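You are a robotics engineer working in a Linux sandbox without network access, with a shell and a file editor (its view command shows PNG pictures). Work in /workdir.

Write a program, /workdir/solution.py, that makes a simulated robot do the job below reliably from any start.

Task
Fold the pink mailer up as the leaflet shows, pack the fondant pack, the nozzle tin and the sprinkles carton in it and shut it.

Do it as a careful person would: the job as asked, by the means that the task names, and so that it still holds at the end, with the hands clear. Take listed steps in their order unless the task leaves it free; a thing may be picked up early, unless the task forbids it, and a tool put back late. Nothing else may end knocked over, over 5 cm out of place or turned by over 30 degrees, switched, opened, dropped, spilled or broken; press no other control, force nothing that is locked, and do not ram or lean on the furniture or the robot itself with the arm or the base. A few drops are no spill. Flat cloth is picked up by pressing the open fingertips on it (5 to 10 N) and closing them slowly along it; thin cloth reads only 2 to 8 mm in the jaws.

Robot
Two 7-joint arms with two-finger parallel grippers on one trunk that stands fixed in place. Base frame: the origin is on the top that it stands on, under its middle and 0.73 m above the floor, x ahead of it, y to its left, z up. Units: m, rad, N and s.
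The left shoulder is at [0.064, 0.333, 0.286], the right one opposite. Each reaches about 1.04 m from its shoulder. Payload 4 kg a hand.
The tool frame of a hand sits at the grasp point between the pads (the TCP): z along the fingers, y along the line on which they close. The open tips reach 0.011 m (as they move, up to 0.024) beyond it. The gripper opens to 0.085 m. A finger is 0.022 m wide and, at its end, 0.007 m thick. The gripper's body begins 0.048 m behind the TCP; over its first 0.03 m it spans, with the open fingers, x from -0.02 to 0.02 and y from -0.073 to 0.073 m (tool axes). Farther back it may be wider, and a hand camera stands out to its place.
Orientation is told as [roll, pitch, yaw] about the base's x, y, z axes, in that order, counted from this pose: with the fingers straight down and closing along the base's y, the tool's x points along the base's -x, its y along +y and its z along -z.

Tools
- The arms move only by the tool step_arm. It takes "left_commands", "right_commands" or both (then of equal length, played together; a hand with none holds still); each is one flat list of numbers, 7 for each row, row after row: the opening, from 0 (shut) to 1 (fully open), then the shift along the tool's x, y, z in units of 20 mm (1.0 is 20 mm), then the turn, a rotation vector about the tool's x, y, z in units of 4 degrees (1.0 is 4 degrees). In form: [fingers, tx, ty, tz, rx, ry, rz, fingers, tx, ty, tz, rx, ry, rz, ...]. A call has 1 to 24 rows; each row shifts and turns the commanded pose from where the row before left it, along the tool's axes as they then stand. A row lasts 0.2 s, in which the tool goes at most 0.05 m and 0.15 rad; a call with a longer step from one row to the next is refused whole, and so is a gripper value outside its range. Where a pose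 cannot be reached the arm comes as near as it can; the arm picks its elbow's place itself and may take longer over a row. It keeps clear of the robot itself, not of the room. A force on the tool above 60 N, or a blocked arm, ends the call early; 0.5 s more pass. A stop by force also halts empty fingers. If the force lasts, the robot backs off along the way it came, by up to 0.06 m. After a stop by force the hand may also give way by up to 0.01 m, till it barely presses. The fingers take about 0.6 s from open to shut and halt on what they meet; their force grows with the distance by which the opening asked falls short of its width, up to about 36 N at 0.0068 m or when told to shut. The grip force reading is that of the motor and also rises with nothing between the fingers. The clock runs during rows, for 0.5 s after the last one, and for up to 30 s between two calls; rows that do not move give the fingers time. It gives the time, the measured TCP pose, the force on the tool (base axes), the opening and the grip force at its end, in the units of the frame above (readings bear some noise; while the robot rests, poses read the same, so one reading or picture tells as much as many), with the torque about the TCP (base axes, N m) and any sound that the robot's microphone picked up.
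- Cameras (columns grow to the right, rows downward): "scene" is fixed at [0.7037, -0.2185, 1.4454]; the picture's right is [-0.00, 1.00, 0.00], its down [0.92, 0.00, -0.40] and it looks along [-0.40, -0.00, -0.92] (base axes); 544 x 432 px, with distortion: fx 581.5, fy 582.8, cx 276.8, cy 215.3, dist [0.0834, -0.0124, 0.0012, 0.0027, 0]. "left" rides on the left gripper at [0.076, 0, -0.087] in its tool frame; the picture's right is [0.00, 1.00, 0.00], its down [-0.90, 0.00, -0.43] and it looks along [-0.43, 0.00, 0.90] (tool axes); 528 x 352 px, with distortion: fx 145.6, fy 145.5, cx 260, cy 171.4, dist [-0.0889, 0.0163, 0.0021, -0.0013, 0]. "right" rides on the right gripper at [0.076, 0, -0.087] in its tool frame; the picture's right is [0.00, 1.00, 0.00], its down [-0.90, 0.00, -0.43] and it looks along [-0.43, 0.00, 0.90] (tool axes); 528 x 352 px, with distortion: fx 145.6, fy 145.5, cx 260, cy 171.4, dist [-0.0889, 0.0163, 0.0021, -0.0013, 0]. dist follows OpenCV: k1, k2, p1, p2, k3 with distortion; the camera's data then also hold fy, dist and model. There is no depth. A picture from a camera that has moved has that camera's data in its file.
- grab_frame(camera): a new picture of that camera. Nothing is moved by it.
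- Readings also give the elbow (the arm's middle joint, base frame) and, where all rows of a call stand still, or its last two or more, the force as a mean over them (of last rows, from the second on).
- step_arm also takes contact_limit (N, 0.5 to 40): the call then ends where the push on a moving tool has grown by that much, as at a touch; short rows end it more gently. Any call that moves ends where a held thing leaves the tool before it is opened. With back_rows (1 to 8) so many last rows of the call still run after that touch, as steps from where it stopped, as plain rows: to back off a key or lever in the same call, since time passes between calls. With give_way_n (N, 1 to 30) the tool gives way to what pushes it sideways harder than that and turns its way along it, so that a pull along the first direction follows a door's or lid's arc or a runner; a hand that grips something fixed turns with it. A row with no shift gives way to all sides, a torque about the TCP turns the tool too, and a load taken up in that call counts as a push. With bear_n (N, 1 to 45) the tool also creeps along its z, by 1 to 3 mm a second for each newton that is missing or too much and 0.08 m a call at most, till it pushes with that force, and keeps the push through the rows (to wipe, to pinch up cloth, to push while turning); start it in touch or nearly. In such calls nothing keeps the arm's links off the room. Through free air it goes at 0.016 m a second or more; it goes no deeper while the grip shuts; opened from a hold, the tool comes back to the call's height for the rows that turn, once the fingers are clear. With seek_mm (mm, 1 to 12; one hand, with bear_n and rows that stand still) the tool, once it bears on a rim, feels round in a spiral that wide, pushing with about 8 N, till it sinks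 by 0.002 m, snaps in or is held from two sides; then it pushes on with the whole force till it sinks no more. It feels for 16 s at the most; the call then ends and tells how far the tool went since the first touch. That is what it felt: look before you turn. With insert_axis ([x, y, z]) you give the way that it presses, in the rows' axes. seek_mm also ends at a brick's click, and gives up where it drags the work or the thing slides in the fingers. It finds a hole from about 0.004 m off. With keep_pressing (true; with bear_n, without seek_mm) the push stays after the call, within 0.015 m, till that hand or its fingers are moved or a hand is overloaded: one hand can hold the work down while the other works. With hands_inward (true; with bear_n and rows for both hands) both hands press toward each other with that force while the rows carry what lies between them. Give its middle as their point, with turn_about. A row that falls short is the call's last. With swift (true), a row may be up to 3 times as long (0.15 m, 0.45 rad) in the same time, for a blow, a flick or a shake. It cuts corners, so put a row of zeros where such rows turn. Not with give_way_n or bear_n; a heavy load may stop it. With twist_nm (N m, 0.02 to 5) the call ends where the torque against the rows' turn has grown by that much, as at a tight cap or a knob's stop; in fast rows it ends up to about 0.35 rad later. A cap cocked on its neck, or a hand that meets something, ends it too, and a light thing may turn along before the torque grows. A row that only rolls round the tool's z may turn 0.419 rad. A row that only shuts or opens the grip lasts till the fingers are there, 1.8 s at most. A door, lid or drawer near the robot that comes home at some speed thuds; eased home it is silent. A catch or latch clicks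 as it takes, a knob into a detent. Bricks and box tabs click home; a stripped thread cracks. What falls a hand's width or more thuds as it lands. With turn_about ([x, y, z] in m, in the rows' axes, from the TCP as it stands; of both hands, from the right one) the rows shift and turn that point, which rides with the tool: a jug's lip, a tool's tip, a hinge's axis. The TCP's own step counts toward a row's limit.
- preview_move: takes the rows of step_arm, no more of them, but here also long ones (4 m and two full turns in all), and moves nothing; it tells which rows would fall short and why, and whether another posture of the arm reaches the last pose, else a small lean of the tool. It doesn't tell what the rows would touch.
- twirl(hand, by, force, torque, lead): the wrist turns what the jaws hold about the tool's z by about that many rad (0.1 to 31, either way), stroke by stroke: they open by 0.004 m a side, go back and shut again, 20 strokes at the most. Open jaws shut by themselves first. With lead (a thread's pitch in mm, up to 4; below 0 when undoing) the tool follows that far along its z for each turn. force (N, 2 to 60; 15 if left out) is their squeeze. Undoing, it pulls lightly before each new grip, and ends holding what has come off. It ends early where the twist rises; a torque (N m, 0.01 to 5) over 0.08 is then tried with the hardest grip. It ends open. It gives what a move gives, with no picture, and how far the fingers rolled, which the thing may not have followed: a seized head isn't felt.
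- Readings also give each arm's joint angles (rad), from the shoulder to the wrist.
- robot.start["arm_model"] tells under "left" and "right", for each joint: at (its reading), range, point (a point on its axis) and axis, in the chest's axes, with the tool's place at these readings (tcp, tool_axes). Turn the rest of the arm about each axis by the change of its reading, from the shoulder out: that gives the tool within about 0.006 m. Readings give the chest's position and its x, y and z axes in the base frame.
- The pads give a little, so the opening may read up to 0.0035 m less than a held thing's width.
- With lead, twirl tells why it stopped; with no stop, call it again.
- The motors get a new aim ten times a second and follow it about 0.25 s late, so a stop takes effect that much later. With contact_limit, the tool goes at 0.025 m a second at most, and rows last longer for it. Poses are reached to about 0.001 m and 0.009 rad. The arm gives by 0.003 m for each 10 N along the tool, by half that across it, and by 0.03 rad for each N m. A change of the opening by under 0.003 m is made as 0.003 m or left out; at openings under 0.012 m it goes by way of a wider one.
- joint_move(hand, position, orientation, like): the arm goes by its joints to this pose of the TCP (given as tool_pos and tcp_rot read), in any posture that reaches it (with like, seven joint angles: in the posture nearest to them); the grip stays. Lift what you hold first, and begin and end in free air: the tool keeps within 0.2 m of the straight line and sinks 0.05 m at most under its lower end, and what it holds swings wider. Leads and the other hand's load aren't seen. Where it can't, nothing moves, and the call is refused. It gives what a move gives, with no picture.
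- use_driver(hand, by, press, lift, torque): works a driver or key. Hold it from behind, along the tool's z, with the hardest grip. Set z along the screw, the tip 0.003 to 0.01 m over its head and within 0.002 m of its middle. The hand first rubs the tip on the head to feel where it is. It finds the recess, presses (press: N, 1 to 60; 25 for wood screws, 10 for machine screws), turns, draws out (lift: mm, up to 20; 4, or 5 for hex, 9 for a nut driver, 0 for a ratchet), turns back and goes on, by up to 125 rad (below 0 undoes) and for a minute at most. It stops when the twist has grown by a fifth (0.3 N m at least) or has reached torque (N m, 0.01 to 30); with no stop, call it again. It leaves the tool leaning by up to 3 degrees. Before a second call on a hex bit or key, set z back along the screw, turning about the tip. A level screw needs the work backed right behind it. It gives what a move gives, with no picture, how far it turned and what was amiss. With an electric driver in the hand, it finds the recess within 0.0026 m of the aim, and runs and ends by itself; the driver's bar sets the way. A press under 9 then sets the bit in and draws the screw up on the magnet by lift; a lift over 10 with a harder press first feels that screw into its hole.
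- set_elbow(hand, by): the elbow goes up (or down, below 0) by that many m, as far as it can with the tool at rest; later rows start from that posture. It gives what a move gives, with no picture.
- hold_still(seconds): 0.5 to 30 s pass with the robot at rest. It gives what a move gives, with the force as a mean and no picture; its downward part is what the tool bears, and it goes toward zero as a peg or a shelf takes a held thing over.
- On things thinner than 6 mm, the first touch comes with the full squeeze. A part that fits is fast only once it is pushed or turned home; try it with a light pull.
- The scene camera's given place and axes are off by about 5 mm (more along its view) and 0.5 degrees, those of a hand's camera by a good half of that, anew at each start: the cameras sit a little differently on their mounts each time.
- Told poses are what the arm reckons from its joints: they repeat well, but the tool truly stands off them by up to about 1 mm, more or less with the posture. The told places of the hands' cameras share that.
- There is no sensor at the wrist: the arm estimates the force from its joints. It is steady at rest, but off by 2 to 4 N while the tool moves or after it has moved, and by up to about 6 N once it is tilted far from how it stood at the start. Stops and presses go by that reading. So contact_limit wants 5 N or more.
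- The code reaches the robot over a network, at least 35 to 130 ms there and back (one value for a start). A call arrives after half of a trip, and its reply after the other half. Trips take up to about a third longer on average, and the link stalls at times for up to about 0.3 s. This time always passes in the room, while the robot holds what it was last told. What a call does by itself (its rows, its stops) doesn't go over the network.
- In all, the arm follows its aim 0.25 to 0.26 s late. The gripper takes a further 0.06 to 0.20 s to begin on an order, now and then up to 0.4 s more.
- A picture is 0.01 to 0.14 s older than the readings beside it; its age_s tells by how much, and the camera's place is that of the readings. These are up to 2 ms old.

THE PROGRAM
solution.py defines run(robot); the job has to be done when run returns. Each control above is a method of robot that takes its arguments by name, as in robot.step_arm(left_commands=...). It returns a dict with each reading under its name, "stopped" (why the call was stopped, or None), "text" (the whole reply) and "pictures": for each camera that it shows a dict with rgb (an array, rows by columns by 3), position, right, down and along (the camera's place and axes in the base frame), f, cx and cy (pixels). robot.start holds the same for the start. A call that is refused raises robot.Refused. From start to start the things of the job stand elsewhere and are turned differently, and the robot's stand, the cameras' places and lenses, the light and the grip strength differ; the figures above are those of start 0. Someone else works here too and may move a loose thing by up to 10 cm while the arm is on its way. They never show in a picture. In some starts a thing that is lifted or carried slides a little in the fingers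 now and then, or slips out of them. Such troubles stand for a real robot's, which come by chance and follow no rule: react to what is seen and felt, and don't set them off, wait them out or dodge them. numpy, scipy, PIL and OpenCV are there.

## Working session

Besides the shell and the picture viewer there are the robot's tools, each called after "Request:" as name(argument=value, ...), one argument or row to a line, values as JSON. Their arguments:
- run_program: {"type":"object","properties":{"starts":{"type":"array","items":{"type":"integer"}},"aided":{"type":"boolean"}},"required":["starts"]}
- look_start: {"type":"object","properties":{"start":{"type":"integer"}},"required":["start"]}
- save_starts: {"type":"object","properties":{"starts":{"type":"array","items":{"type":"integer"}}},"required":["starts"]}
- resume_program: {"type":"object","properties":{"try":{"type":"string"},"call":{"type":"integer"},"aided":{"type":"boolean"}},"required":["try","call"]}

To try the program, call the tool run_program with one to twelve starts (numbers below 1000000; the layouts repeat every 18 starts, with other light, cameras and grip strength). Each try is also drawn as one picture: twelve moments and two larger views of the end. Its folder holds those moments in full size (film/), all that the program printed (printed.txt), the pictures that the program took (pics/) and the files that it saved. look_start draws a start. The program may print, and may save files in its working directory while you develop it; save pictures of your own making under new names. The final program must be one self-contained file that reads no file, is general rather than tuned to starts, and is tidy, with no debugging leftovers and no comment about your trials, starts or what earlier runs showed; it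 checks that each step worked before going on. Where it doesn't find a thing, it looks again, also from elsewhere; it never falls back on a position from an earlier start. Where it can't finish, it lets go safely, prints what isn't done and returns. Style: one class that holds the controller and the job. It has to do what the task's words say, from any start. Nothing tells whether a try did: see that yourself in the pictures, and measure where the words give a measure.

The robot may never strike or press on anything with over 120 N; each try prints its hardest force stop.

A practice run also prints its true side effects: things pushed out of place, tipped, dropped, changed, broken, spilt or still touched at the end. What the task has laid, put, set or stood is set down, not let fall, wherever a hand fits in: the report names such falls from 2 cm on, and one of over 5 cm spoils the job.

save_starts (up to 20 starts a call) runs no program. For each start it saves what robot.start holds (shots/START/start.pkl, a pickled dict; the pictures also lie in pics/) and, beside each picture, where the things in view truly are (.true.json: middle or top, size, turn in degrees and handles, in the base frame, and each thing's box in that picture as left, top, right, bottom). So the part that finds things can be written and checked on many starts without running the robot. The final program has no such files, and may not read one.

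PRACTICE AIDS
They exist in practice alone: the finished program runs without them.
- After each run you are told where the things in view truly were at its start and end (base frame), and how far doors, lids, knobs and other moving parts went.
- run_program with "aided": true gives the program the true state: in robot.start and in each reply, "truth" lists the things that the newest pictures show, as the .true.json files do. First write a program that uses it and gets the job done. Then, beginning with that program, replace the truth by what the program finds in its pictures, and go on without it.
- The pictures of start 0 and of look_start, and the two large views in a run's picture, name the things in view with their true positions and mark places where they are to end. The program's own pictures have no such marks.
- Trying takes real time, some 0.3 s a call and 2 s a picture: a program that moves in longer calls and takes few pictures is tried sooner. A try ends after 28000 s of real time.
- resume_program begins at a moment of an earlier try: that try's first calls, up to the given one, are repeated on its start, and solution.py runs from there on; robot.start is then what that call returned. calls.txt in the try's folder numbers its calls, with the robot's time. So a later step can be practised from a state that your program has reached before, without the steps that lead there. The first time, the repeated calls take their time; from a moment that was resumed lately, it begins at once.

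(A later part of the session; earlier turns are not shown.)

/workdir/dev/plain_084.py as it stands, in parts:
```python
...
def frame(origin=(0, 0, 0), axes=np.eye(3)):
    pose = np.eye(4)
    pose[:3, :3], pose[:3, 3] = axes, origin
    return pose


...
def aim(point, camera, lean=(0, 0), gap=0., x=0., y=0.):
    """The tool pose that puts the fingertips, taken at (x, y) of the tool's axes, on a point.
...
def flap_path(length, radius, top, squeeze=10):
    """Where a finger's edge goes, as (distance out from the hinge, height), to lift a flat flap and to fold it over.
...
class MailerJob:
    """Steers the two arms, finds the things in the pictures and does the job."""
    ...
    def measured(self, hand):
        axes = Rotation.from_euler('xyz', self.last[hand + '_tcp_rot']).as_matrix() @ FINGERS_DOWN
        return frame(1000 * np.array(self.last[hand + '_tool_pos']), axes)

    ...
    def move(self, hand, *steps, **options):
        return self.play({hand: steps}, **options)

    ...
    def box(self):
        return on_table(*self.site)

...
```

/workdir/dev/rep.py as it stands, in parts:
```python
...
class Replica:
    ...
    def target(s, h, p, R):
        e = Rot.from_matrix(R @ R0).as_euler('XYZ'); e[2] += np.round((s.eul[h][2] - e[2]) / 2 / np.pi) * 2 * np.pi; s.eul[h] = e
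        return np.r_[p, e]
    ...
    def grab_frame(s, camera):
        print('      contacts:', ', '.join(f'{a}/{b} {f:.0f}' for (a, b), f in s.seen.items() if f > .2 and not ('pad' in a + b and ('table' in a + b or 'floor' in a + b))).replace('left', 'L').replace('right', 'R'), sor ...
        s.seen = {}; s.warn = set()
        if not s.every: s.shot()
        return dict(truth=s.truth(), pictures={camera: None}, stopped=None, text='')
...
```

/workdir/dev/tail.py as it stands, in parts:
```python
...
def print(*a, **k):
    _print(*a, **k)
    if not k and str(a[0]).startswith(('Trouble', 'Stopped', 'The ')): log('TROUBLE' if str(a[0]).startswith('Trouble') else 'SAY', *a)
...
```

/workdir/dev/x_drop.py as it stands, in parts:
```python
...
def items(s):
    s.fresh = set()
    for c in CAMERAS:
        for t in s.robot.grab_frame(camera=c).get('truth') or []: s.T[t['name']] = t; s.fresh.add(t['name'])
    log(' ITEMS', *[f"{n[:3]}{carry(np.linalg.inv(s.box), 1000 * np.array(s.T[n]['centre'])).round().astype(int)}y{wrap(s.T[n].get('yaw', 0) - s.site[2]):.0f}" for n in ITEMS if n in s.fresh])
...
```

View /workdir/v/stops.png

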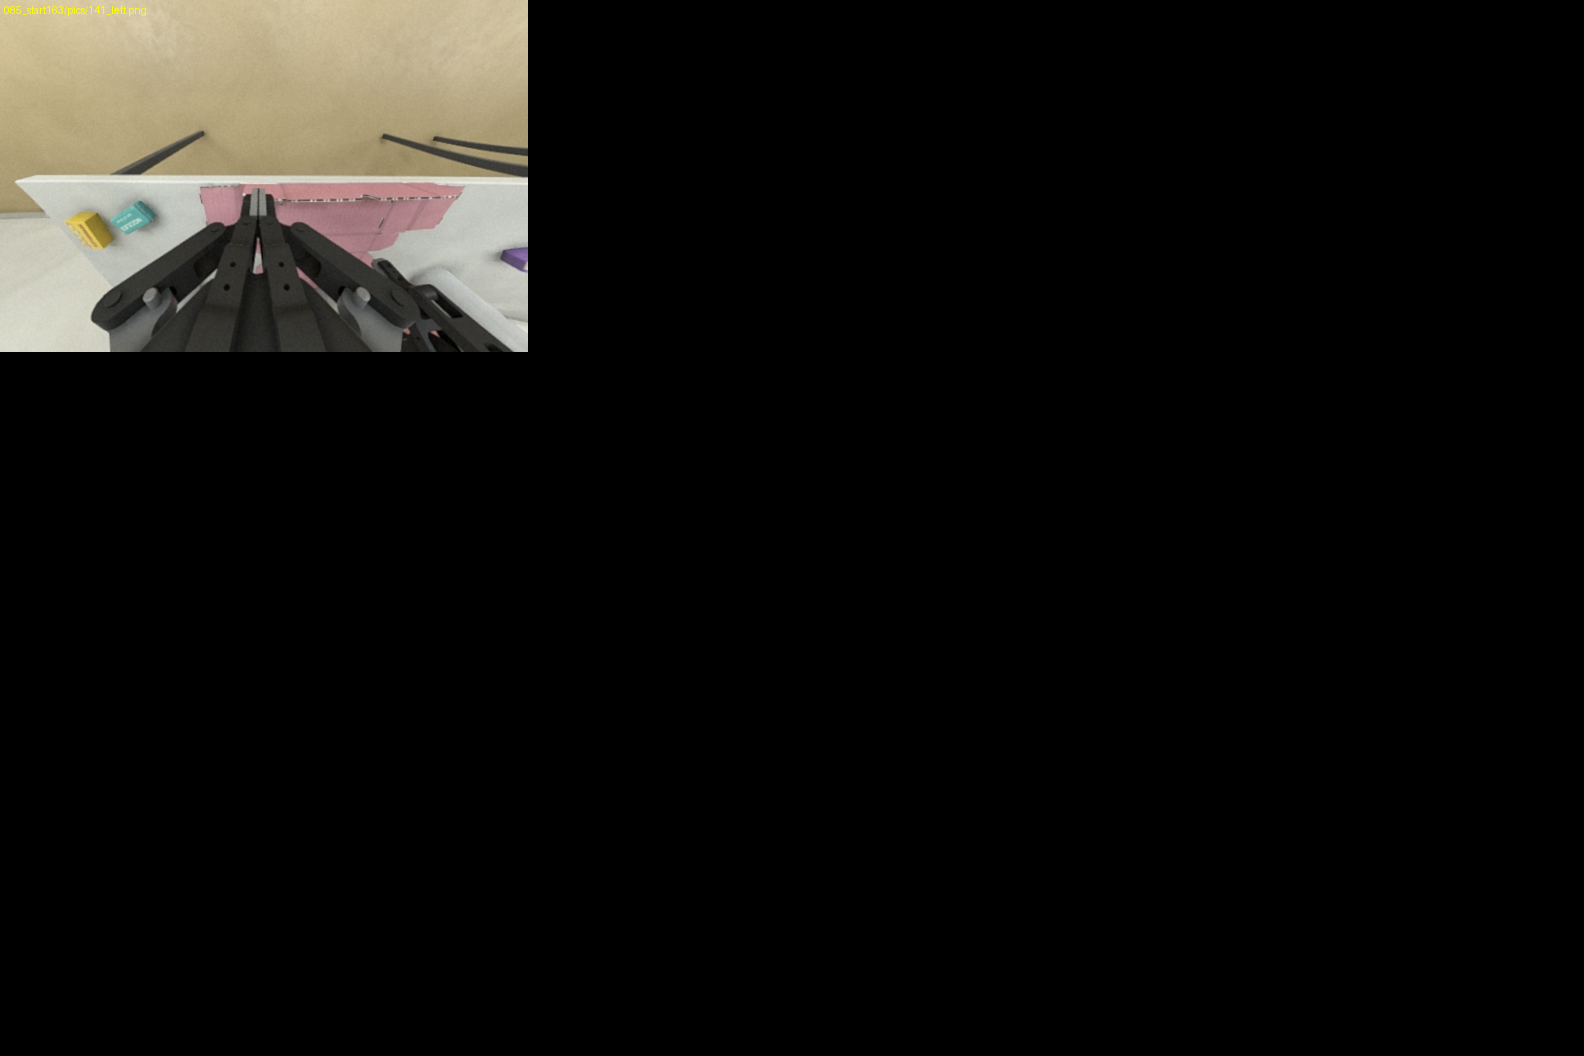

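```bash
cd /workdir; cat > solution.py <<'E'
def run(robot):
    s = robot.start
    print(s.get('stopped'))
    for h in ('left', 'right'):
        print(h, *(f'{k}={s[h+"_"+k]}' for k in ('tool_pos', 'tcp_rot', 'ft_force', 'opening', 'joint angles', 'elbow')))
    T = {}
    for c in ('left', 'right', 'scene'):
        for t in robot.grab_frame(camera=c).get('truth') or []: T[t['name']] = t
    for n, t in T.items():
        if any(w in n for w in ('right inner', 'right wall top', 'right outer')) or n == 'pink mailer':
            print(n, t['centre'], t.get('yaw'), t.get('now'))
E
```

```text
(no output)
```

Request:
resume_program(
  try="085_start161",
  call=162,
  aided=true,
)

```text
start 161: the program ran to its end; ended at 263 s after 3 calls; force stops 1, the hardest at 60 N; side effects: kit box is still touched; kit box back is still touched; picture: runs/087_start161/film.png
truly, at the start (base frame, m): pink mailer middle [0.253, -0.153, 0.002], turned 80.0 degrees; fondant pack middle [0.082, -0.568, 0.012], turned -22.0 degrees; pink mailer inside top [0.249, -0.152, 0.003], turned 80.0 degrees; nozzle tin middle [0.193, 0.161, 0.011], turned -140.0 degrees; sprinkles carton middle [0.089, 0.131, 0.013], turned -6.0 degrees; pink mailer left front ear middle [0.314, -0.291, 0.002], turned to -0.0 degrees (shut 90.0, open 0.0); pink mailer left inner wall middle [0.218, -0.347, 0.002], turned to 0.0 degrees (shut 90.0, open 0.0); pink mailer left wall top middle [0.224, -0.315, 0.002], turned to 0.0 degrees (shut 90.0, open 0.0); pink mailer right front ear middle [0.358, -0.045, 0.002], turned to -0.0 degrees (shut 90.0, open 0.0); pink mailer left outer wall middle [0.229, -0.284, 0.002], turned to -0.0 degrees (shut 90.0, open 0.0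); pink mailer front wall middle [0.337, -0.168, 0.002], turned to 0.0 degrees (shut 90.0, open 0.0); pink mailer right outer wall middle [0.276, -0.023, 0.002], turned to -0.0 degrees (shut 90.0, open 0.0); pink mailer right wall top middle [0.282, 0.009, 0.002], turned to 0.0 degrees (shut 90.0, open 0.0); pink mailer right inner wall middle [0.288, 0.04, 0.002], turned to 0.0 degrees (shut 90.0, open 0.0); pink mailer left back ear middle [0.148, -0.261, 0.002], turned to 0.0 degrees (shut 90.0, open 0.0)
truly, at the end (base frame, m): pink mailer middle [0.298, -0.007, 0.002], turned 90.0 degrees; fondant pack middle [0.082, -0.568, 0.012], turned -22.0 degrees; pink mailer inside top [0.294, -0.007, 0.003], turned 90.0 degrees; nozzle tin middle [0.291, 0.33, 0.011], turned -179.0 degrees; sprinkles carton middle [0.22, 0.38, 0.013], turned 30.0 degrees; pink mailer right inner wall middle [0.297, 0.189, 0.003], turned to 1.1 degrees (shut 90.0, open 0.0); pink mailer back wall middle [0.212, -0.008, 0.002], turned to -0.0 degrees (shut 90.0, open 0.0); pink mailer right wall top middle [0.297, 0.158, 0.002], turned to 1.0 degrees (shut 90.0, open 0.0); pink mailer left back ear middle [0.215, -0.133, 0.002], turned to 0.3 degrees (shut 90.0, open 0.0); pink mailer right outer wall middle [0.297, 0.125, 0.002], turned to 0.0 degrees (shut 90.0, open 0.0); pink mailer lid middle [0.129, -0.009, 0.002], turned to 0.1 degrees (shut 90.0, open 0.0); pink mailer left outer wall middle [0.299, -0.14, 0.002], turned to 0.2 degrees (shut 90.0, open 0.0); pink mailer front wall middle [0.362, -0.007, 0.029], turned to 75.3 degrees (shut 90.0, open 0.0); pink mailer right front ear middle [0.337, 0.095, 0.035], turned to 85.6 degrees (shut 90.0, open 0.0); pink mailer left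 lid wing middle [0.129, -0.122, 0.002], turned to 0.3 degrees (shut 90.0, open 0.0); pink mailer right back ear middle [0.213, 0.094, 0.026], turned to 85.1 degrees (shut 90.0, open 0.0)
truly, parts that move: pink mailer left front ear turns from 90 (shut) to 0 (open) degrees: -0 at the start, -12.5 to 0.1 on the way, -0.6 at the end; pink mailer left inner wall turns from 90 (shut) to 0 (open) degrees: 0 at the start, -0.1 to 0 on the way, -0 at the end; pink mailer left wall top turns from 90 (shut) to 0 (open) degrees: 0 at the start, -0.1 to 0 on the way, -0 at the end; pink mailer right front ear turns from 90 (shut) to 0 (open) degrees: -0 at the start, -0.6 to 150.6 on the way, 85.6 at the end; pink mailer left outer wall turns from 90 (shut) to 0 (open) degrees: -0 at the start, -0 to 0.2 on the way, 0.2 at the end; pink mailer front wall turns from 90 (shut) to 0 (open) degrees: 0 at the start, 0 to 140.8 on the way, 75.3 at the end; pink mailer right outer wall turns from 90 (shut) to 0 (open) degrees: -0 at the start, -0 to 0.1 on the way, 0 at the end; pink mailer right wall top turns from 90 (shut) to 0 (open) degrees: 0 at the start, 0 to 1 on the way, 1 at the end
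stopped in row 3 (right hand): the force on the tool passed its limit at 60 N (the readings are from after the stop); the commanded pose is now the measured one
left tool_pos=[0.2908, 0.2212, 0.0251] tcp_rot=[-0.126, 0.0, -3.134] ft_force=[1.5, -4.8, 1.1] opening=0.0 joint angles=[0.487, 0.564, -0.101, 2.416, 0.604, 0.281, -1.171] elbow=[0.261, 0.23, 0.6419]
right tool_pos=[0.2373, -0.0402, 0.0206] tcp_rot=[0.003, -0.126, 1.573] ft_force=[-0.3, -2.2, 6.2] opening=0.0688 joint angles=[0.831, 0.607, -0.157, 2.309, 0.103, 0.133, -2.625] elbow=[0.2249, -0.1571, 0.6318]
pink mailer [0.298, -0.007, 0.002] 90.0 None
pink mailer right inner wall [0.297, 0.189, 0.003] None 1.1
pink mailer right wall top [0.297, 0.158, 0.002] None 1.0
pink mailer right outer wall [0.297, 0.125, 0.002] None 0.0
```

Request:
resume_program(
  try="085_start163",
  call=143,
  aided=true,
)

```text
start 163: the program ran to its end; ended at 239 s after 3 calls; force stops 0; side effects: kit box is still touched; kit box back is still touched; kit box right inner is still touched; picture: runs/088_start163/film.png
truly, at the start (base frame, m): pink mailer middle [0.18, -0.076, 0.002], turned 121.0 degrees; fondant pack middle [0.189, -0.457, 0.012], turned -60.0 degrees; pink mailer inside top [0.177, -0.078, 0.003], turned 121.0 degrees; nozzle tin middle [0.237, 0.309, 0.011], turned 133.0 degrees; sprinkles carton middle [0.215, 0.18, 0.013], turned 107.0 degrees; pink mailer front wall middle [0.253, -0.032, 0.002], turned to 0.0 degrees (shut 90.0, open 0.0); pink mailer right front ear middle [0.188, 0.075, 0.002], turned to -0.0 degrees (shut 90.0, open 0.0); pink mailer left inner wall middle [0.281, -0.244, 0.002], turned to 0.0 degrees (shut 90.0, open 0.0); pink mailer left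 wall top middle [0.265, -0.217, 0.002], turned to 0.0 degrees (shut 90.0, open 0.0); pink mailer left front ear middle [0.317, -0.139, 0.002], turned to -0.0 degrees (shut 90.0, open 0.0); pink mailer left outer wall middle [0.248, -0.189, 0.002], turned to -0.0 degrees (shut 90.0, open 0.0); pink mailer right outer wall middle [0.112, 0.038, 0.002], turned to -0.0 degrees (shut 90.0, open 0.0); pink mailer right wall top middle [0.095, 0.066, 0.002], turned to 0.0 degrees (shut 90.0, open 0.0); pink mailer right inner wall middle [0.079, 0.093, 0.002], turned to 0.0 degrees (shut 90.0, open 0.0); pink mailer left back ear middle [0.172, -0.226, 0.002], turned to 0.0 degrees (shut 90.0, open 0.0)
truly, at the end (base frame, m): pink mailer middle [0.301, 0.0, 0.002], turned 91.0 degrees; fondant pack middle [0.189, -0.457, 0.012], turned -60.0 degrees; pink mailer inside top [0.297, 0.0, 0.003], turned 91.0 degrees; nozzle tin middle [0.291, 0.355, 0.011], turned 120.0 degrees; sprinkles carton middle [0.256, 0.457, 0.013], turned -180.0 degrees; pink mailer right inner wall middle [0.299, 0.197, 0.002], turned to 0.0 degrees (shut 90.0, open 0.0); pink mailer back wall middle [0.215, -0.001, 0.002], turned to -0.0 degrees (shut 90.0, open 0.0); pink mailer right wall top middle [0.299, 0.165, 0.002], turned to -0.0 degrees (shut 90.0, open 0.0); pink mailer right outer wall middle [0.299, 0.133, 0.002], turned to -0.0 degrees (shut 90.0, open 0.0); pink mailer left back ear middle [0.219, -0.126, 0.002], turned to 0.1 degrees (shut 90.0, open 0.0); pink mailer lid middle [0.132, -0.002, 0.002], turned to 0.0 degrees (shut 90.0, open 0.0); pink mailer left outer wall middle [0.303, -0.132, 0.002], turned to 0.1 degrees (shut 90.0, open 0.0); pink mailer right front ear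 middle [0.34, 0.102, 0.035], turned to 86.0 degrees (shut 90.0, open 0.0); pink mailer front wall middle [0.366, 0.001, 0.029], turned to 73.9 degrees (shut 90.0, open 0.0); pink mailer left lid wing middle [0.132, -0.115, 0.002], turned to 0.1 degrees (shut 90.0, open 0.0); pink mailer right back ear middle [0.216, 0.101, 0.026], turned to 84.6 degrees (shut 90.0, open 0.0)
truly, parts that move: pink mailer front wall turns from 90 (shut) to 0 (open) degrees: 0 at the start, 0 to 139.1 on the way, 73.9 at the end; pink mailer right front ear turns from 90 (shut) to 0 (open) degrees: -0 at the start, -8.9 to 151.1 on the way, 86 at the end; pink mailer left inner wall turns from 90 (shut) to 0 (open) degrees: 0 at the start, 0 to 0 on the way, 0 at the end; pink mailer left wall top turns from 90 (shut) to 0 (open) degrees: 0 at the start, 0 to 0 on the way, 0 at the end; pink mailer left front ear turns from 90 (shut) to 0 (open) degrees: -0 at the start, -0.7 to 0.2 on the way, -0.7 at the end; pink mailer left outer wall turns from 90 (shut) to 0 (open) degrees: -0 at the start, -0 to 0.1 on the way, 0.1 at the end; pink mailer right outer wall turns from 90 (shut) to 0 (open) degrees: -0 at the start, -0 to 0.1 on the way, -0 at the end; pink mailer right wall top turns from 90 (shut) to 0 (open) degrees: 0 at the start, 0 to 0 on the way, -0 at the end
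None
left tool_pos=[0.293, 0.2194, 0.0266] tcp_rot=[-0.112, -0.002, -3.131] ft_force=[-1.6, 5.3, 5.8] opening=0.0 joint angles=[0.438, 0.562, -0.147, 2.41, 0.627, 0.291, -1.187] elbow=[0.2641, 0.2401, 0.642]
right tool_pos=[0.2414, -0.0362, 0.0196] tcp_rot=[0.0, -0.133, 1.58] ft_force=[-2.1, -5.1, 25.2] opening=0.0708 joint angles=[0.86, 0.609, -0.11, 2.302, -0.113, 0.126, -2.398] elbow=[0.221, -0.1511, 0.631]
pink mailer [0.301, 0.0, 0.002] 91.0 None
pink mailer right inner wall [0.299, 0.197, 0.002] None 0.0
pink mailer right wall top [0.299, 0.165, 0.002] None -0.0
pink mailer right outer wall [0.299, 0.133, 0.002] None -0.0
```

```bash
cd /workdir; cp solution.py dev/probe_state.py; cp dev/plain_084.py solution.py
```

```text
(no output)
```

```bash
cd /workdir; cp dev/plain_084.py solution.py; cat > dev/x_inner.py <<'E'


def run(robot):
    np.set_printoptions(precision=1, suppress=True, linewidth=200)
    j = MailerJob(robot); j.belief.update(x=300, y=0, yaw=90); side, hand = 1, 'left'
    def tip(u, z):
        return aim((side * u, 5, z), -90, (-side * np.interp(u, (165, 200), (0, 6)), 0), y=7 * side)
    j.target[hand] = j.box @ tip(232, 8); j.gap[hand] = 0
    def state():
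        P = np.linalg.inv(j.box) @ j.measured(hand) @ np.linalg.inv(np.linalg.inv(frame((232, 5, 0))) @ tip(232, 0))
        return f"{P[:3, 3][[0, 2]]} F{(j.box[:3, :3].T @ j.last[hand + '_ft_force'])[[0, 2]]}"
    def ang():
        T = {t['name']: t for c in ('left', 'scene') for t in robot.grab_frame(camera=c).get('truth') or []}
        return [T.get('pink mailer right ' + n, {}).get('now') for n in ('inner wall', 'wall top')]
    print('start', state())
    for d in (-1, -2, -3, -4, 0, -1, -2, -3):
        try:
            j.move(hand, tip(232, d), speed=40); a = state()
            j.move(hand, tip(213, d), speed=40); b = state()
            j.move(hand, *(tip(165 + out, z) for out, z in flap_path(57, 45, 90)[0][:3])); c = state()
            print(d, a, '|', b, '|', c, ang(), 'holder', np.array(j.last['right_ft_force']))
        except RuntimeError as e: print(d, e)
        j.move(hand, tip(236, 8), tip(236, 40), tip(232, 80)); j.move(hand, tip(232, 8))
E
cat dev/x_inner.py >> solution.py
```

```text
(no output)
```

Request:
resume_program(
  try="085_start163",
  call=142,
  aided=true,
)

```text
start 163: the program ran to its end; ended at 289 s after 53 calls; force stops 1, the hardest at 60 N; side effects: kit box is still touched; kit box back is still touched; picture: runs/089_start163/film.png
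truly, at the start (base frame, m): pink mailer middle [0.18, -0.076, 0.002], turned 121.0 degrees; fondant pack middle [0.189, -0.457, 0.012], turned -60.0 degrees; pink mailer inside top [0.177, -0.078, 0.003], turned 121.0 degrees; nozzle tin middle [0.237, 0.309, 0.011], turned 133.0 degrees; sprinkles carton middle [0.215, 0.18, 0.013], turned 107.0 degrees; pink mailer front wall middle [0.253, -0.032, 0.002], turned to 0.0 degrees (shut 90.0, open 0.0); pink mailer right front ear middle [0.188, 0.075, 0.002], turned to -0.0 degrees (shut 90.0, open 0.0); pink mailer left inner wall middle [0.281, -0.244, 0.002], turned to 0.0 degrees (shut 90.0, open 0.0); pink mailer left wall top middle [0.265, -0.217, 0.002], turned to 0.0 degrees (shut 90.0, open 0.0); pink mailer left front ear middle [0.317, -0.139, 0.002], turned to -0.0 degrees (shut 90.0, open 0.0); pink mailer left outer wall middle [0.248, -0.189, 0.002], turned to -0.0 degrees (shut 90.0, open 0.0); pink mailer right outer wall middle [0.112, 0.038, 0.002], turned to -0.0 degrees (shut 90.0, open 0.0); pink mailer right wall top middle [0.095, 0.066, 0.002], turned to 0.0 degrees (shut 90.0, open 0.0); pink mailer right inner wall middle [0.079, 0.093, 0.002], turned to 0.0 degrees (shut 90.0, open 0.0); pink mailer left back ear middle [0.172, -0.226, 0.002], turned to 0.0 degrees (shut 90.0, open 0.0)
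truly, at the end (base frame, m): pink mailer middle [0.299, -0.015, 0.002], turned 90.0 degrees; fondant pack middle [0.189, -0.457, 0.012], turned -60.0 degrees; pink mailer inside top [0.295, -0.015, 0.003], turned 90.0 degrees; nozzle tin middle [0.291, 0.355, 0.011], turned 120.0 degrees; sprinkles carton middle [0.256, 0.457, 0.013], turned -180.0 degrees; pink mailer back wall middle [0.213, -0.015, 0.002], turned to -0.0 degrees (shut 90.0, open 0.0); pink mailer right inner wall middle [0.298, 0.182, 0.005], turned to 1.3 degrees (shut 90.0, open 0.0); pink mailer right wall top middle [0.298, 0.15, 0.003], turned to 1.3 degrees (shut 90.0, open 0.0); pink mailer left back ear middle [0.215, -0.14, 0.002], turned to 0.3 degrees (shut 90.0, open 0.0); pink mailer lid middle [0.129, -0.015, 0.002], turned to 0.0 degrees (shut 90.0, open 0.0); pink mailer right outer wall middle [0.298, 0.118, 0.002], turned to 0.9 degrees (shut 90.0, open 0.0); pink mailer left outer wall middle [0.299, -0.147, 0.002], turned to 0.0 degrees (shut 90.0, open 0.0); pink mailer front wall middle [0.363, -0.014, 0.029], turned to 73.9 degrees (shut 90.0, open 0.0); pink mailer right back ear middle [0.214, 0.087, 0.026], turned to 84.4 degrees (shut 90.0, open 0.0); pink mailer left lid wing middle [0.129, -0.129, 0.002], turned to 0.2 degrees (shut 90.0, open 0.0); pink mailer left wall top middle [0.3, -0.18, 0.002], turned to -0.0 degrees (shut 90.0, open 0.0)
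truly, parts that move: pink mailer front wall turns from 90 (shut) to 0 (open) degrees: 0 at the start, 0 to 139.1 on the way, 73.9 at the end; pink mailer right front ear turns from 90 (shut) to 0 (open) degrees: -0 at the start, -8.9 to 151.1 on the way, 85.8 at the end; pink mailer left inner wall turns from 90 (shut) to 0 (open) degrees: 0 at the start, 0 to 0 on the way, 0 at the end; pink mailer left wall top turns from 90 (shut) to 0 (open) degrees: 0 at the start, 0 to 0 on the way, -0 at the end; pink mailer left front ear turns from 90 (shut) to 0 (open) degrees: -0 at the start, -0.7 to 0.2 on the way, -0.7 at the end; pink mailer left outer wall turns from 90 (shut) to 0 (open) degrees: -0 at the start, -0 to 0.2 on the way, 0 at the end; pink mailer right outer wall turns from 90 (shut) to 0 (open) degrees: -0 at the start, -0 to 3 on the way, 0.9 at the end; pink mailer right wall top turns from 90 (shut) to 0 (open) degrees: 0 at the start, 0 to 4.1 on the way, 1.3 at the end
start [232.1   9.5] F[ 0.9 -0.8]
-1 [231.8   0.8] F[0.8 0.4] | [220.9   0.2] F[16.1 -1.5] | [220.    8.7] F[15.3  0.8] [4.8, 4.1] holder [-2.1 -5.3 25.3]
-2 stopped in row 3 (right hand): the force on the tool passed its limit at 60 N (the readings are from after the stop); the commanded pose is now the measured one
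-3 [232.   -0.1] F[0.8 9.6] | [216.1  -0.4] F[ 5.6 10.1] | [213.1   7.2] F[ 4.2 -1.4] [1.2, 1.5] holder [ 0.7 -1.9  3.4]
-4 [231.5  -0.3] F[2.1 9.2] | [219.2  -0.2] F[10.1 15.3] | [211.4   7.7] F[ 0.6 -0.7] [1.1, 1.0] holder [ 1.1 -2.   3.2]
0 [231.9   0.3] F[0.7 0.3] | [212.9   0.7] F[-1.   0.2] | [211.5   8.2] F[ 0.6 -1. ] [1.0, 1.0] holder [ 1.1 -1.9  3.2]
-1 [232.1  -0.2] F[-0.2  1.4] | [214.1  -0.1] F[3.7 1.1] | [211.2   8.3] F[ 0.7 -0.1] [1.1, 1.0] holder [ 0.2 -1.6  3.7]
-2 [231.9  -0.1] F[0.5 4.4] | [214.6  -0.2] F[1.9 2.7] | [211.3   8.4] F[ 1.  -0.7] [1.4, 1.3] holder [ 0.  -1.5  4.1]
-3 [231.7  -0.1] F[0.5 5.2] | [215.1  -0.1] F[4.8 8.6] | [210.6   8.7] F[-0.2  0.7] [1.3, 1.3] holder [-0.1 -2.2  3.6]
```

```bash
cd /workdir; cp dev/plain_084.py solution.py
```

```text
(no output)
```

```bash
cd /workdir; cp dev/probe_state.py solution.py; grep -B7 -A1 "TROUBLE.*force on the tool" runs/07[6-9]*/log.txt runs/08[0-3]*/log.txt | sed 's/^runs.//; s/.log.txt//' | cut -c1-230
```

```text
076_start112-   c147 t240 wait:287<fold_back_ear |L [35 62  4] g71 F[ 5  2 24] 
076_start112-   c148 t242 fold_back_ear:1291 |L [35 62  4] g71 F[ 5  2 24] |R [-126   79   81] g0 F[-1 -1 -3] 
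076_start112- LOOK locate:1724<look<confirm lrs d0.1 m0.014 cpu0.2 t242 v51 at[303.5  -7.3  91.5] err[0.5 0.7 0.4] baea-=86/86
076_start112- GAUGE baea- 86
076_start112-   c152 t245 travel:339<fold_inner |L [33 61  4] g71 F[ 5  2 24] |R [-239    6   82] g0 F[-1  0 -1] 
076_start112-   c153 t247 fold_inner:1298 |L [33 61  4] g71 F[ 5  2 24] |R [-238    6    9] g0 F[ 0  0 -1] 
076_start112-   c154 t249 fold_inner:1299 |L [33 61  6] g76 F[-1  1  1] |R [-229    6    1] g0 F[0 0 0] ['row 5 (left hand): the force on the tool passed its limit at 60 N (the readings are from after the stop)']
076_start112:TROUBLE Trouble while creasing the flaps of an end: stopped in row 5 (left hand): the force on the tool passed its limit at 60 N (the readings are from after the stop); the commanded pose is now the measured one.
076_start112-   c155 t250 grip:279 |L [34 62  5] g68 F[2 1 4] |R [-229    6    1] g30 F[-3  0  1] 
--
076_start114-   c91 t156 bear_down:1167<begin |L [26 13 10] g49 F[0 2 0] 
076_start114-   c92 t156 bear_down:1168<begin |L [26 13  6] g50 F[-3 -1 16] 
076_start114-   c93 t157 lift:342<bear_down |L [27 13  5] g51 F[-5 -2 23] 
076_start114-   c94 t158 lift:342<bear_down |L [27 13  5] g51 F[-4 -3 26] 
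076_start114-   c95 t159 lift:342<bear_down |L [27 13  5] g51 F[-5 -3 29] 
076_start114-   c96 t160 begin:1186 |L [27 13  5] g51 F[-4 -3 29] |R [  25 -129    7] g0 F[1 1 1] 
076_start114-   c97 t162 fold_front:1205 |L [29 14  6] g41 F[1 2 5] |R [  25 -119    0] g0 F[1 3 2] ['row 6 (left hand): the force on the tool passed its limit at 60 N (the readings are from after the stop)']
076_start114:TROUBLE Trouble while folding the front wall: stopped in row 6 (left hand): the force on the tool passed its limit at 60 N (the readings are from after the stop); the commanded pose is now the measured one.
076_start114-   c98 t164 grip:279 |L [27 14  6] g51 F[0 2 3] |R [  25 -119    1] g30 F[1 0 0] 
```

Request:
resume_program(
  try="084_start146",
  call=138,
  aided=true,
)

```text
start 146: the program ran to its end; ended at 218 s after 3 calls; force stops 0; side effects: kit box is still touched; kit box back is still touched; kit box right inner is still touched; picture: runs/090_start146/film.png
truly, at the start (base frame, m): pink mailer middle [0.237, -0.083, 0.002], turned 91.0 degrees; fondant pack middle [0.224, -0.478, 0.012], turned 23.0 degrees; pink mailer inside top [0.233, -0.083, 0.003], turned 91.0 degrees; nozzle tin middle [0.321, 0.142, 0.011], turned -121.0 degrees; sprinkles carton middle [0.111, 0.137, 0.013], turned -138.0 degrees; pink mailer right front ear middle [0.318, 0.044, 0.002], turned to -0.0 degrees (shut 90.0, open 0.0); pink mailer front wall middle [0.322, -0.081, 0.002], turned to 0.0 degrees (shut 90.0, open 0.0); pink mailer right outer wall middle [0.234, 0.05, 0.002], turned to -0.0 degrees (shut 90.0, open 0.0); pink mailer right wall top middle [0.233, 0.082, 0.002], turned to 0.0 degrees (shut 90.0, open 0.0); pink mailer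 right inner wall middle [0.233, 0.114, 0.002], turned to 0.0 degrees (shut 90.0, open 0.0); pink mailer left front ear middle [0.324, -0.206, 0.002], turned to -0.0 degrees (shut 90.0, open 0.0); pink mailer right back ear middle [0.15, 0.04, 0.002], turned to 0.0 degrees (shut 90.0, open 0.0); pink mailer back wall middle [0.151, -0.085, 0.002], turned to -0.0 degrees (shut 90.0, open 0.0); pink mailer left inner wall middle [0.242, -0.279, 0.002], turned to 0.0 degrees (shut 90.0, open 0.0); pink mailer left outer wall middle [0.24, -0.215, 0.002], turned to -0.0 degrees (shut 90.0, open 0.0); pink mailer left wall top middle [0.241, -0.247, 0.002], turned to 0.0 degrees (shut 90.0, open 0.0)
truly, at the end (base frame, m): pink mailer middle [0.3, -0.009, 0.002], turned 94.0 degrees; fondant pack middle [0.224, -0.478, 0.012], turned 23.0 degrees; pink mailer inside top [0.296, -0.01, 0.003], turned 94.0 degrees; nozzle tin middle [0.291, 0.33, 0.011], turned -180.0 degrees; sprinkles carton middle [0.292, -0.53, 0.013], turned -149.0 degrees; pink mailer right inner wall middle [0.288, 0.179, 0.022], turned to 32.7 degrees (shut 90.0, open 0.0); pink mailer back wall middle [0.214, -0.015, 0.002], turned to -0.0 degrees (shut 90.0, open 0.0); pink mailer right wall top middle [0.29, 0.155, 0.002], turned to 9.4 degrees (shut 90.0, open 0.0); pink mailer left back ear middle [0.224, -0.139, 0.002], turned to 0.3 degrees (shut 90.0, open 0.0); pink mailer right outer wall middle [0.292, 0.123, 0.001], turned to -0.1 degrees (shut 90.0, open 0.0); pink mailer lid middle [0.131, -0.02, 0.002], turned to 0.1 degrees (shut 90.0, open 0.0); pink mailer left outer wall middle [0.308, -0.142, 0.002], turned to 0.1 degrees (shut 90.0, open 0.0); pink mailer right front ear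 middle [0.333, 0.094, 0.035], turned to 86.5 degrees (shut 90.0, open 0.0); pink mailer front wall middle [0.364, -0.005, 0.029], turned to 75.3 degrees (shut 90.0, open 0.0); pink mailer left lid wing middle [0.137, -0.133, 0.002], turned to 0.1 degrees (shut 90.0, open 0.0); pink mailer right back ear middle [0.21, 0.087, 0.026], turned to 86.3 degrees (shut 90.0, open 0.0)
truly, parts that move: pink mailer right front ear turns from 90 (shut) to 0 (open) degrees: -0 at the start, -10.3 to 152.6 on the way, 86.5 at the end; pink mailer front wall turns from 90 (shut) to 0 (open) degrees: 0 at the start, 0 to 139.8 on the way, 75.3 at the end; pink mailer right outer wall turns from 90 (shut) to 0 (open) degrees: -0 at the start, -0.1 to 0.1 on the way, -0.1 at the end; pink mailer right wall top turns from 90 (shut) to 0 (open) degrees: 0 at the start, 0 to 9.6 on the way, 9.4 at the end; pink mailer right inner wall turns from 90 (shut) to 0 (open) degrees: 0 at the start, 0 to 32.7 on the way, 32.7 at the end; pink mailer left front ear turns from 90 (shut) to 0 (open) degrees: -0 at the start, -0.7 to 0.1 on the way, -0.7 at the end; pink mailer right back ear turns from 90 (shut) to 0 (open) degrees: 0 at the start, 0 to 152 on the way, 86.3 at the end; pink mailer back wall turns from 90 (shut) to 0 (open) degrees: -0 at the start, -0 to -0 on the way, -0 at the end
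None
left tool_pos=[0.2811, 0.2007, 0.0618] tcp_rot=[-0.122, -0.002, -3.077] ft_force=[1.1, 13.9, 9.6] opening=0.0 joint angles=[0.255, 0.499, -0.497, 2.363, 0.674, 0.524, -1.395] elbow=[0.2541, 0.2862, 0.657]
right tool_pos=[0.2393, -0.0498, 0.0193] tcp_rot=[0.0, -0.131, 1.634] ft_force=[-0.9, -4.9, 24.7] opening=0.0716 joint angles=[0.855, 0.602, -0.084, 2.337, -0.351, 0.113, -2.08] elbow=[0.2201, -0.1539, 0.6331]
pink mailer [0.3, -0.009, 0.002] 94.0 None
pink mailer right inner wall [0.288, 0.179, 0.022] None 32.7
pink mailer right wall top [0.29, 0.155, 0.002] None 9.5
pink mailer right outer wall [0.292, 0.123, 0.001] None -0.1
```

```bash
cd /workdir; cp dev/plain_084.py solution.py
```

```text
(no output)
```

```bash
cd /workdir; cmp solution.py dev/plain_084.py && echo plain
```

```text
plain
```

Request:
run_program(
  starts=[164,165,166,167,168,169,171,172,185,186,189,190],
)

```text
start 164: the program ran to its end; ended at 829 s after 530 calls; force stops 1, the hardest at 60 N; side effects: none; picture: runs/091_start164/film.png
truly, at the start (base frame, m): pink mailer middle [0.237, -0.083, 0.002], turned 91.0 degrees; fondant pack middle [0.224, -0.478, 0.012], turned 23.0 degrees; pink mailer inside top [0.233, -0.083, 0.003], turned 91.0 degrees; nozzle tin middle [0.321, 0.142, 0.011], turned -121.0 degrees; sprinkles carton middle [0.111, 0.137, 0.013], turned -138.0 degrees; pink mailer right front ear middle [0.318, 0.044, 0.002], turned to -0.0 degrees (shut 90.0, open 0.0); pink mailer front wall middle [0.322, -0.081, 0.002], turned to 0.0 degrees (shut 90.0, open 0.0); pink mailer right outer wall middle [0.234, 0.05, 0.002], turned to -0.0 degrees (shut 90.0, open 0.0); pink mailer right wall top middle [0.233, 0.082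, 0.002], turned to 0.0 degrees (shut 90.0, open 0.0); pink mailer left front ear middle [0.324, -0.205, 0.002], turned to -0.0 degrees (shut 90.0, open 0.0); pink mailer right inner wall middle [0.233, 0.114, 0.002], turned to 0.0 degrees (shut 90.0, open 0.0); pink mailer left inner wall middle [0.242, -0.279, 0.002], turned to 0.0 degrees (shut 90.0, open 0.0); pink mailer left wall top middle [0.241, -0.247, 0.002], turned to 0.0 degrees (shut 90.0, open 0.0); pink mailer left outer wall middle [0.24, -0.215, 0.002], turned to -0.0 degrees (shut 90.0, open 0.0); pink mailer right back ear middle [0.15, 0.04, 0.002], turned to 0.0 degrees (shut 90.0, open 0.0); pink mailer left back ear middle [0.156, -0.209, 0.002], turned to 0.0 degrees (shut 90.0, open 0.0)
truly, at the end (base frame, m): pink mailer left wall top middle [0.166, -0.192, 0.059], turned to 92.4 degrees (shut 90.0, open 0.0); pink mailer left outer wall middle [0.166, -0.195, 0.031], turned to 89.5 degrees (shut 90.0, open 0.0); pink mailer left lid wing middle [0.166, -0.184, 0.036], turned to 88.5 degrees (shut 90.0, open 0.0); pink mailer left inner wall middle [0.166, -0.188, 0.031], turned to 87.3 degrees (shut 90.0, open 0.0); pink mailer front wall middle [0.224, -0.092, 0.03], turned to 89.1 degrees (shut 90.0, open 0.0); pink mailer lid middle [0.167, -0.091, 0.058], turned to 90.6 degrees (shut 90.0, open 0.0); pink mailer right wall top middle [0.169, 0.009, 0.06], turned to 90.4 degrees (shut 90.0, open 0.0); pink mailer right outer wall middle [0.169, 0.012, 0.031], turned to 89.5 degrees (shut 90.0, open 0.0)
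truly, parts that move: pink mailer right front ear turns from 90 (shut) to 0 (open) degrees: -0 at the start, -12 to 151.9 on the way, 89.5 at the end; pink mailer front wall turns from 90 (shut) to 0 (open) degrees: 0 at the start, 0 to 140.6 on the way, 89.1 at the end; pink mailer right outer wall turns from 90 (shut) to 0 (open) degrees: -0 at the start, -0.1 to 90.7 on the way, 89.5 at the end; pink mailer right wall top turns from 90 (shut) to 0 (open) degrees: 0 at the start, 0 to 93.9 on the way, 90.4 at the end; pink mailer left front ear turns from 90 (shut) to 0 (open) degrees: -0 at the start, -0.7 to 149.4 on the way, 89.5 at the end; pink mailer right inner wall turns from 90 (shut) to 0 (open) degrees: 0 at the start, 0 to 154.3 on the way, 89.4 at the end; pink mailer left inner wall turns from 90 (shut) to 0 (open) degrees: 0 at the start, -0.1 to 154.4 on the way, 87.3 at the end; pink mailer left wall top turns from 90 (shut) to 0 (open) degrees: 0 at the start, -0.1 to 95.1 on the way, 92.4 at the end
Trouble while folding the front wall: stopped in row 6 (right hand): the force on the tool passed its limit at 60 N (the readings are from after the stop); the commanded pose is now the measured one.
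The mailer is folded, packed and shut.

start 165: the program ran to its end; ended at 938 s after 589 calls; force stops 0; side effects: none; picture: runs/091_start165/film.png
truly, at the start (base frame, m): pink mailer middle [0.179, -0.123, 0.002], turned 102.0 degrees; fondant pack middle [0.156, -0.602, 0.012], turned 102.0 degrees; pink mailer inside top [0.175, -0.124, 0.003], turned 102.0 degrees; nozzle tin middle [0.275, 0.118, 0.011], turned 114.0 degrees; sprinkles carton middle [0.036, 0.175, 0.013], turned 50.0 degrees; pink mailer front wall middle [0.262, -0.105, 0.002], turned to 0.0 degrees (shut 90.0, open 0.0); pink mailer right front ear middle [0.235, 0.017, 0.002], turned to -0.0 degrees (shut 90.0, open 0.0); pink mailer left front ear middle [0.288, -0.227, 0.002], turned to -0.0 degrees (shut 90.0, open 0.0); pink mailer right outer wall middle [0.151, 0.006, 0.002], turned to -0.0 degrees (shut 90.0, open 0.0); pink mailer right wall top middle [0.144, 0.038, 0.002], turned to 0.0 degrees (shut 90.0, open 0.0); pink mailer left outer wall middle [0.207, -0.252, 0.002], turned to -0.0 degrees (shut 90.0, open 0.0); pink mailer right inner wall middle [0.137, 0.069, 0.002], turned to 0.0 degrees (shut 90.0, open 0.0); pink mailer left wall top middle [0.214, -0.284, 0.002], turned to 0.0 degrees (shut 90.0, open 0.0); pink mailer back wall middle [0.095, -0.141, 0.002], turned to -0.0 degrees (shut 90.0, open 0.0); pink mailer left inner wall middle [0.221, -0.315, 0.002], turned to 0.0 degrees (shut 90.0, open 0.0); pink mailer right back ear middle [0.07, -0.019, 0.002], turned to 0.0 degrees (shut 90.0, open 0.0)
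truly, at the end (base frame, m): pink mailer left wall top middle [0.17, -0.191, 0.059], turned to 91.5 degrees (shut 90.0, open 0.0); pink mailer left outer wall middle [0.17, -0.195, 0.031], turned to 89.5 degrees (shut 90.0, open 0.0); pink mailer left lid wing middle [0.17, -0.184, 0.037], turned to 88.4 degrees (shut 90.0, open 0.0); pink mailer left inner wall middle [0.17, -0.188, 0.031], turned to 88.2 degrees (shut 90.0, open 0.0); pink mailer front wall middle [0.229, -0.092, 0.03], turned to 89.3 degrees (shut 90.0, open 0.0); pink mailer tuck flap middle [0.226, -0.092, 0.032], turned to 89.7 degrees (shut 90.0, open 0.0); pink mailer lid middle [0.172, -0.091, 0.059], turned to 89.9 degrees (shut 90.0, open 0.0); pink mailer right wall top middle [0.174, 0.009, 0.06], turned to 91.0 degrees (shut 90.0, open 0.0); pink mailer right outer wall middle [0.175, 0.012, 0.031], turned to 89.5 degrees (shut 90.0, open 0.0); pink mailer right inner wall middle [0.174, 0.005, 0.031], turned to 88.9 degrees (shut 90.0, open 0.0); pink mailer right lid wing middle [0.174, 0.001, 0.037], turned to 88.3 degrees (shut 90.0, open 0.0)
truly, parts that move: pink mailer front wall turns from 90 (shut) to 0 (open) degrees: 0 at the start, 0 to 141.5 on the way, 89.3 at the end; pink mailer right front ear turns from 90 (shut) to 0 (open) degrees: -0 at the start, -13.8 to 151 on the way, 89.5 at the end; pink mailer left front ear turns from 90 (shut) to 0 (open) degrees: -0 at the start, -0.6 to 151.9 on the way, 89.5 at the end; pink mailer right outer wall turns from 90 (shut) to 0 (open) degrees: -0 at the start, -0.1 to 90.6 on the way, 89.5 at the end; pink mailer right wall top turns from 90 (shut) to 0 (open) degrees: 0 at the start, 0 to 94.1 on the way, 91 at the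 end; pink mailer left outer wall turns from 90 (shut) to 0 (open) degrees: -0 at the start, -0.1 to 90.6 on the way, 89.5 at the end; pink mailer right inner wall turns from 90 (shut) to 0 (open) degrees: 0 at the start, 0 to 154.3 on the way, 88.9 at the end; pink mailer left wall top turns from 90 (shut) to 0 (open) degrees: 0 at the start, -0.1 to 95.2 on the way, 91.5 at the end
Trouble while packing the sprinkles carton: the sprinkles carton is not where it was.
Trouble while packing the sprinkles carton: the sprinkles carton is not where it was.
The mailer is folded, packed and shut.

start 166: the program ran to its end; ended at 765 s after 484 calls; force stops 0; side effects: none; picture: runs/091_start166/film.png
truly, at the start (base frame, m): pink mailer middle [0.198, -0.139, 0.002], turned 90.0 degrees; fondant pack middle [0.22, -0.449, 0.012], turned -144.0 degrees; pink mailer inside top [0.194, -0.139, 0.003], turned 90.0 degrees; nozzle tin middle [0.185, 0.181, 0.011], turned -123.0 degrees; sprinkles carton middle [0.206, 0.336, 0.013], turned -178.0 degrees; pink mailer right front ear middle [0.282, -0.014, 0.002], turned to -0.0 degrees (shut 90.0, open 0.0); pink mailer left front ear middle [0.282, -0.263, 0.002], turned to -0.0 degrees (shut 90.0, open 0.0); pink mailer right inner wall middle [0.197, 0.058, 0.002], turned to 0.0 degrees (shut 90.0, open 0.0); pink mailer right wall top middle [0.197, 0.026, 0.002], turned to 0.0 degrees (shut 90.0, open 0.0); pink mailer front wall middle [0.283, -0.139, 0.002], turned to 0.0 degrees (shut 90.0, open 0.0); pink mailer right outer wall middle [0.197, -0.006, 0.002], turned to -0.0 degrees (shut 90.0, open 0.0); pink mailer left inner wall middle [0.198, -0.335, 0.002], turned to 0.0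 degrees (shut 90.0, open 0.0); pink mailer left wall top middle [0.198, -0.303, 0.002], turned to 0.0 degrees (shut 90.0, open 0.0); pink mailer left outer wall middle [0.198, -0.271, 0.002], turned to -0.0 degrees (shut 90.0, open 0.0); pink mailer right back ear middle [0.113, -0.014, 0.002], turned to 0.0 degrees (shut 90.0, open 0.0); pink mailer left back ear middle [0.113, -0.263, 0.002], turned to 0.0 degrees (shut 90.0, open 0.0)
truly, at the end (base frame, m): pink mailer left wall top middle [0.167, -0.191, 0.059], turned to 91.5 degrees (shut 90.0, open 0.0); pink mailer left outer wall middle [0.167, -0.194, 0.031], turned to 89.6 degrees (shut 90.0, open 0.0); pink mailer left lid wing middle [0.167, -0.183, 0.038], turned to 87.9 degrees (shut 90.0, open 0.0); pink mailer left inner wall middle [0.167, -0.187, 0.031], turned to 88.7 degrees (shut 90.0, open 0.0); pink mailer tuck flap middle [0.221, -0.091, 0.034], turned to 90.9 degrees (shut 90.0, open 0.0); pink mailer front wall middle [0.224, -0.091, 0.03], turned to 89.1 degrees (shut 90.0, open 0.0); pink mailer lid middle [0.167, -0.091, 0.06], turned to 88.7 degrees (shut 90.0, open 0.0); pink mailer back wall middle [0.111, -0.09, 0.031], turned to 91.2 degrees (shut 90.0, open 0.0); pink mailer right wall top middle [0.167, 0.01, 0.06], turned to 90.3 degrees (shut 90.0, open 0.0); pink mailer right outer wall middle [0.167, 0.013, 0.031], turned to 89.6 degrees (shut 90.0, open 0.0); pink mailer right inner wall middle [0.167, 0.006, 0.031], turned to 90.1 degrees (shut 90.0, open 0.0); pink mailer right lid wing middle [0.168, 0.002, 0.038], turned to 87.7 degrees (shut 90.0, open 0.0)
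truly, parts that move: pink mailer right front ear turns from 90 (shut) to 0 (open) degrees: -0 at the start, -14.1 to 149.7 on the way, 89.5 at the end; pink mailer left front ear turns from 90 (shut) to 0 (open) degrees: -0 at the start, -0.6 to 152 on the way, 89.5 at the end; pink mailer right inner wall turns from 90 (shut) to 0 (open) degrees: 0 at the start, 0 to 154.3 on the way, 90.1 at the end; pink mailer right wall top turns from 90 (shut) to 0 (open) degrees: 0 at the start, 0 to 94.1 on the way, 90.3 at the end; pink mailer front wall turns from 90 (shut) to 0 (open) degrees: 0 at the start, 0 to 141.6 on the way, 89.1 at the end; pink mailer right outer wall turns from 90 (shut) to 0 (open) degrees: -0 at the start, -0.1 to 90.5 on the way, 89.6 at the end; pink mailer left inner wall turns from 90 (shut) to 0 (open) degrees: 0 at the start, -0.1 to 154.3 on the way, 88.7 at the end; pink mailer left wall top turns from 90 (shut) to 0 (open) degrees: 0 at the start, -0.1 to 95.1 on the way, 91.5 at the end
The mailer is folded, packed and shut.

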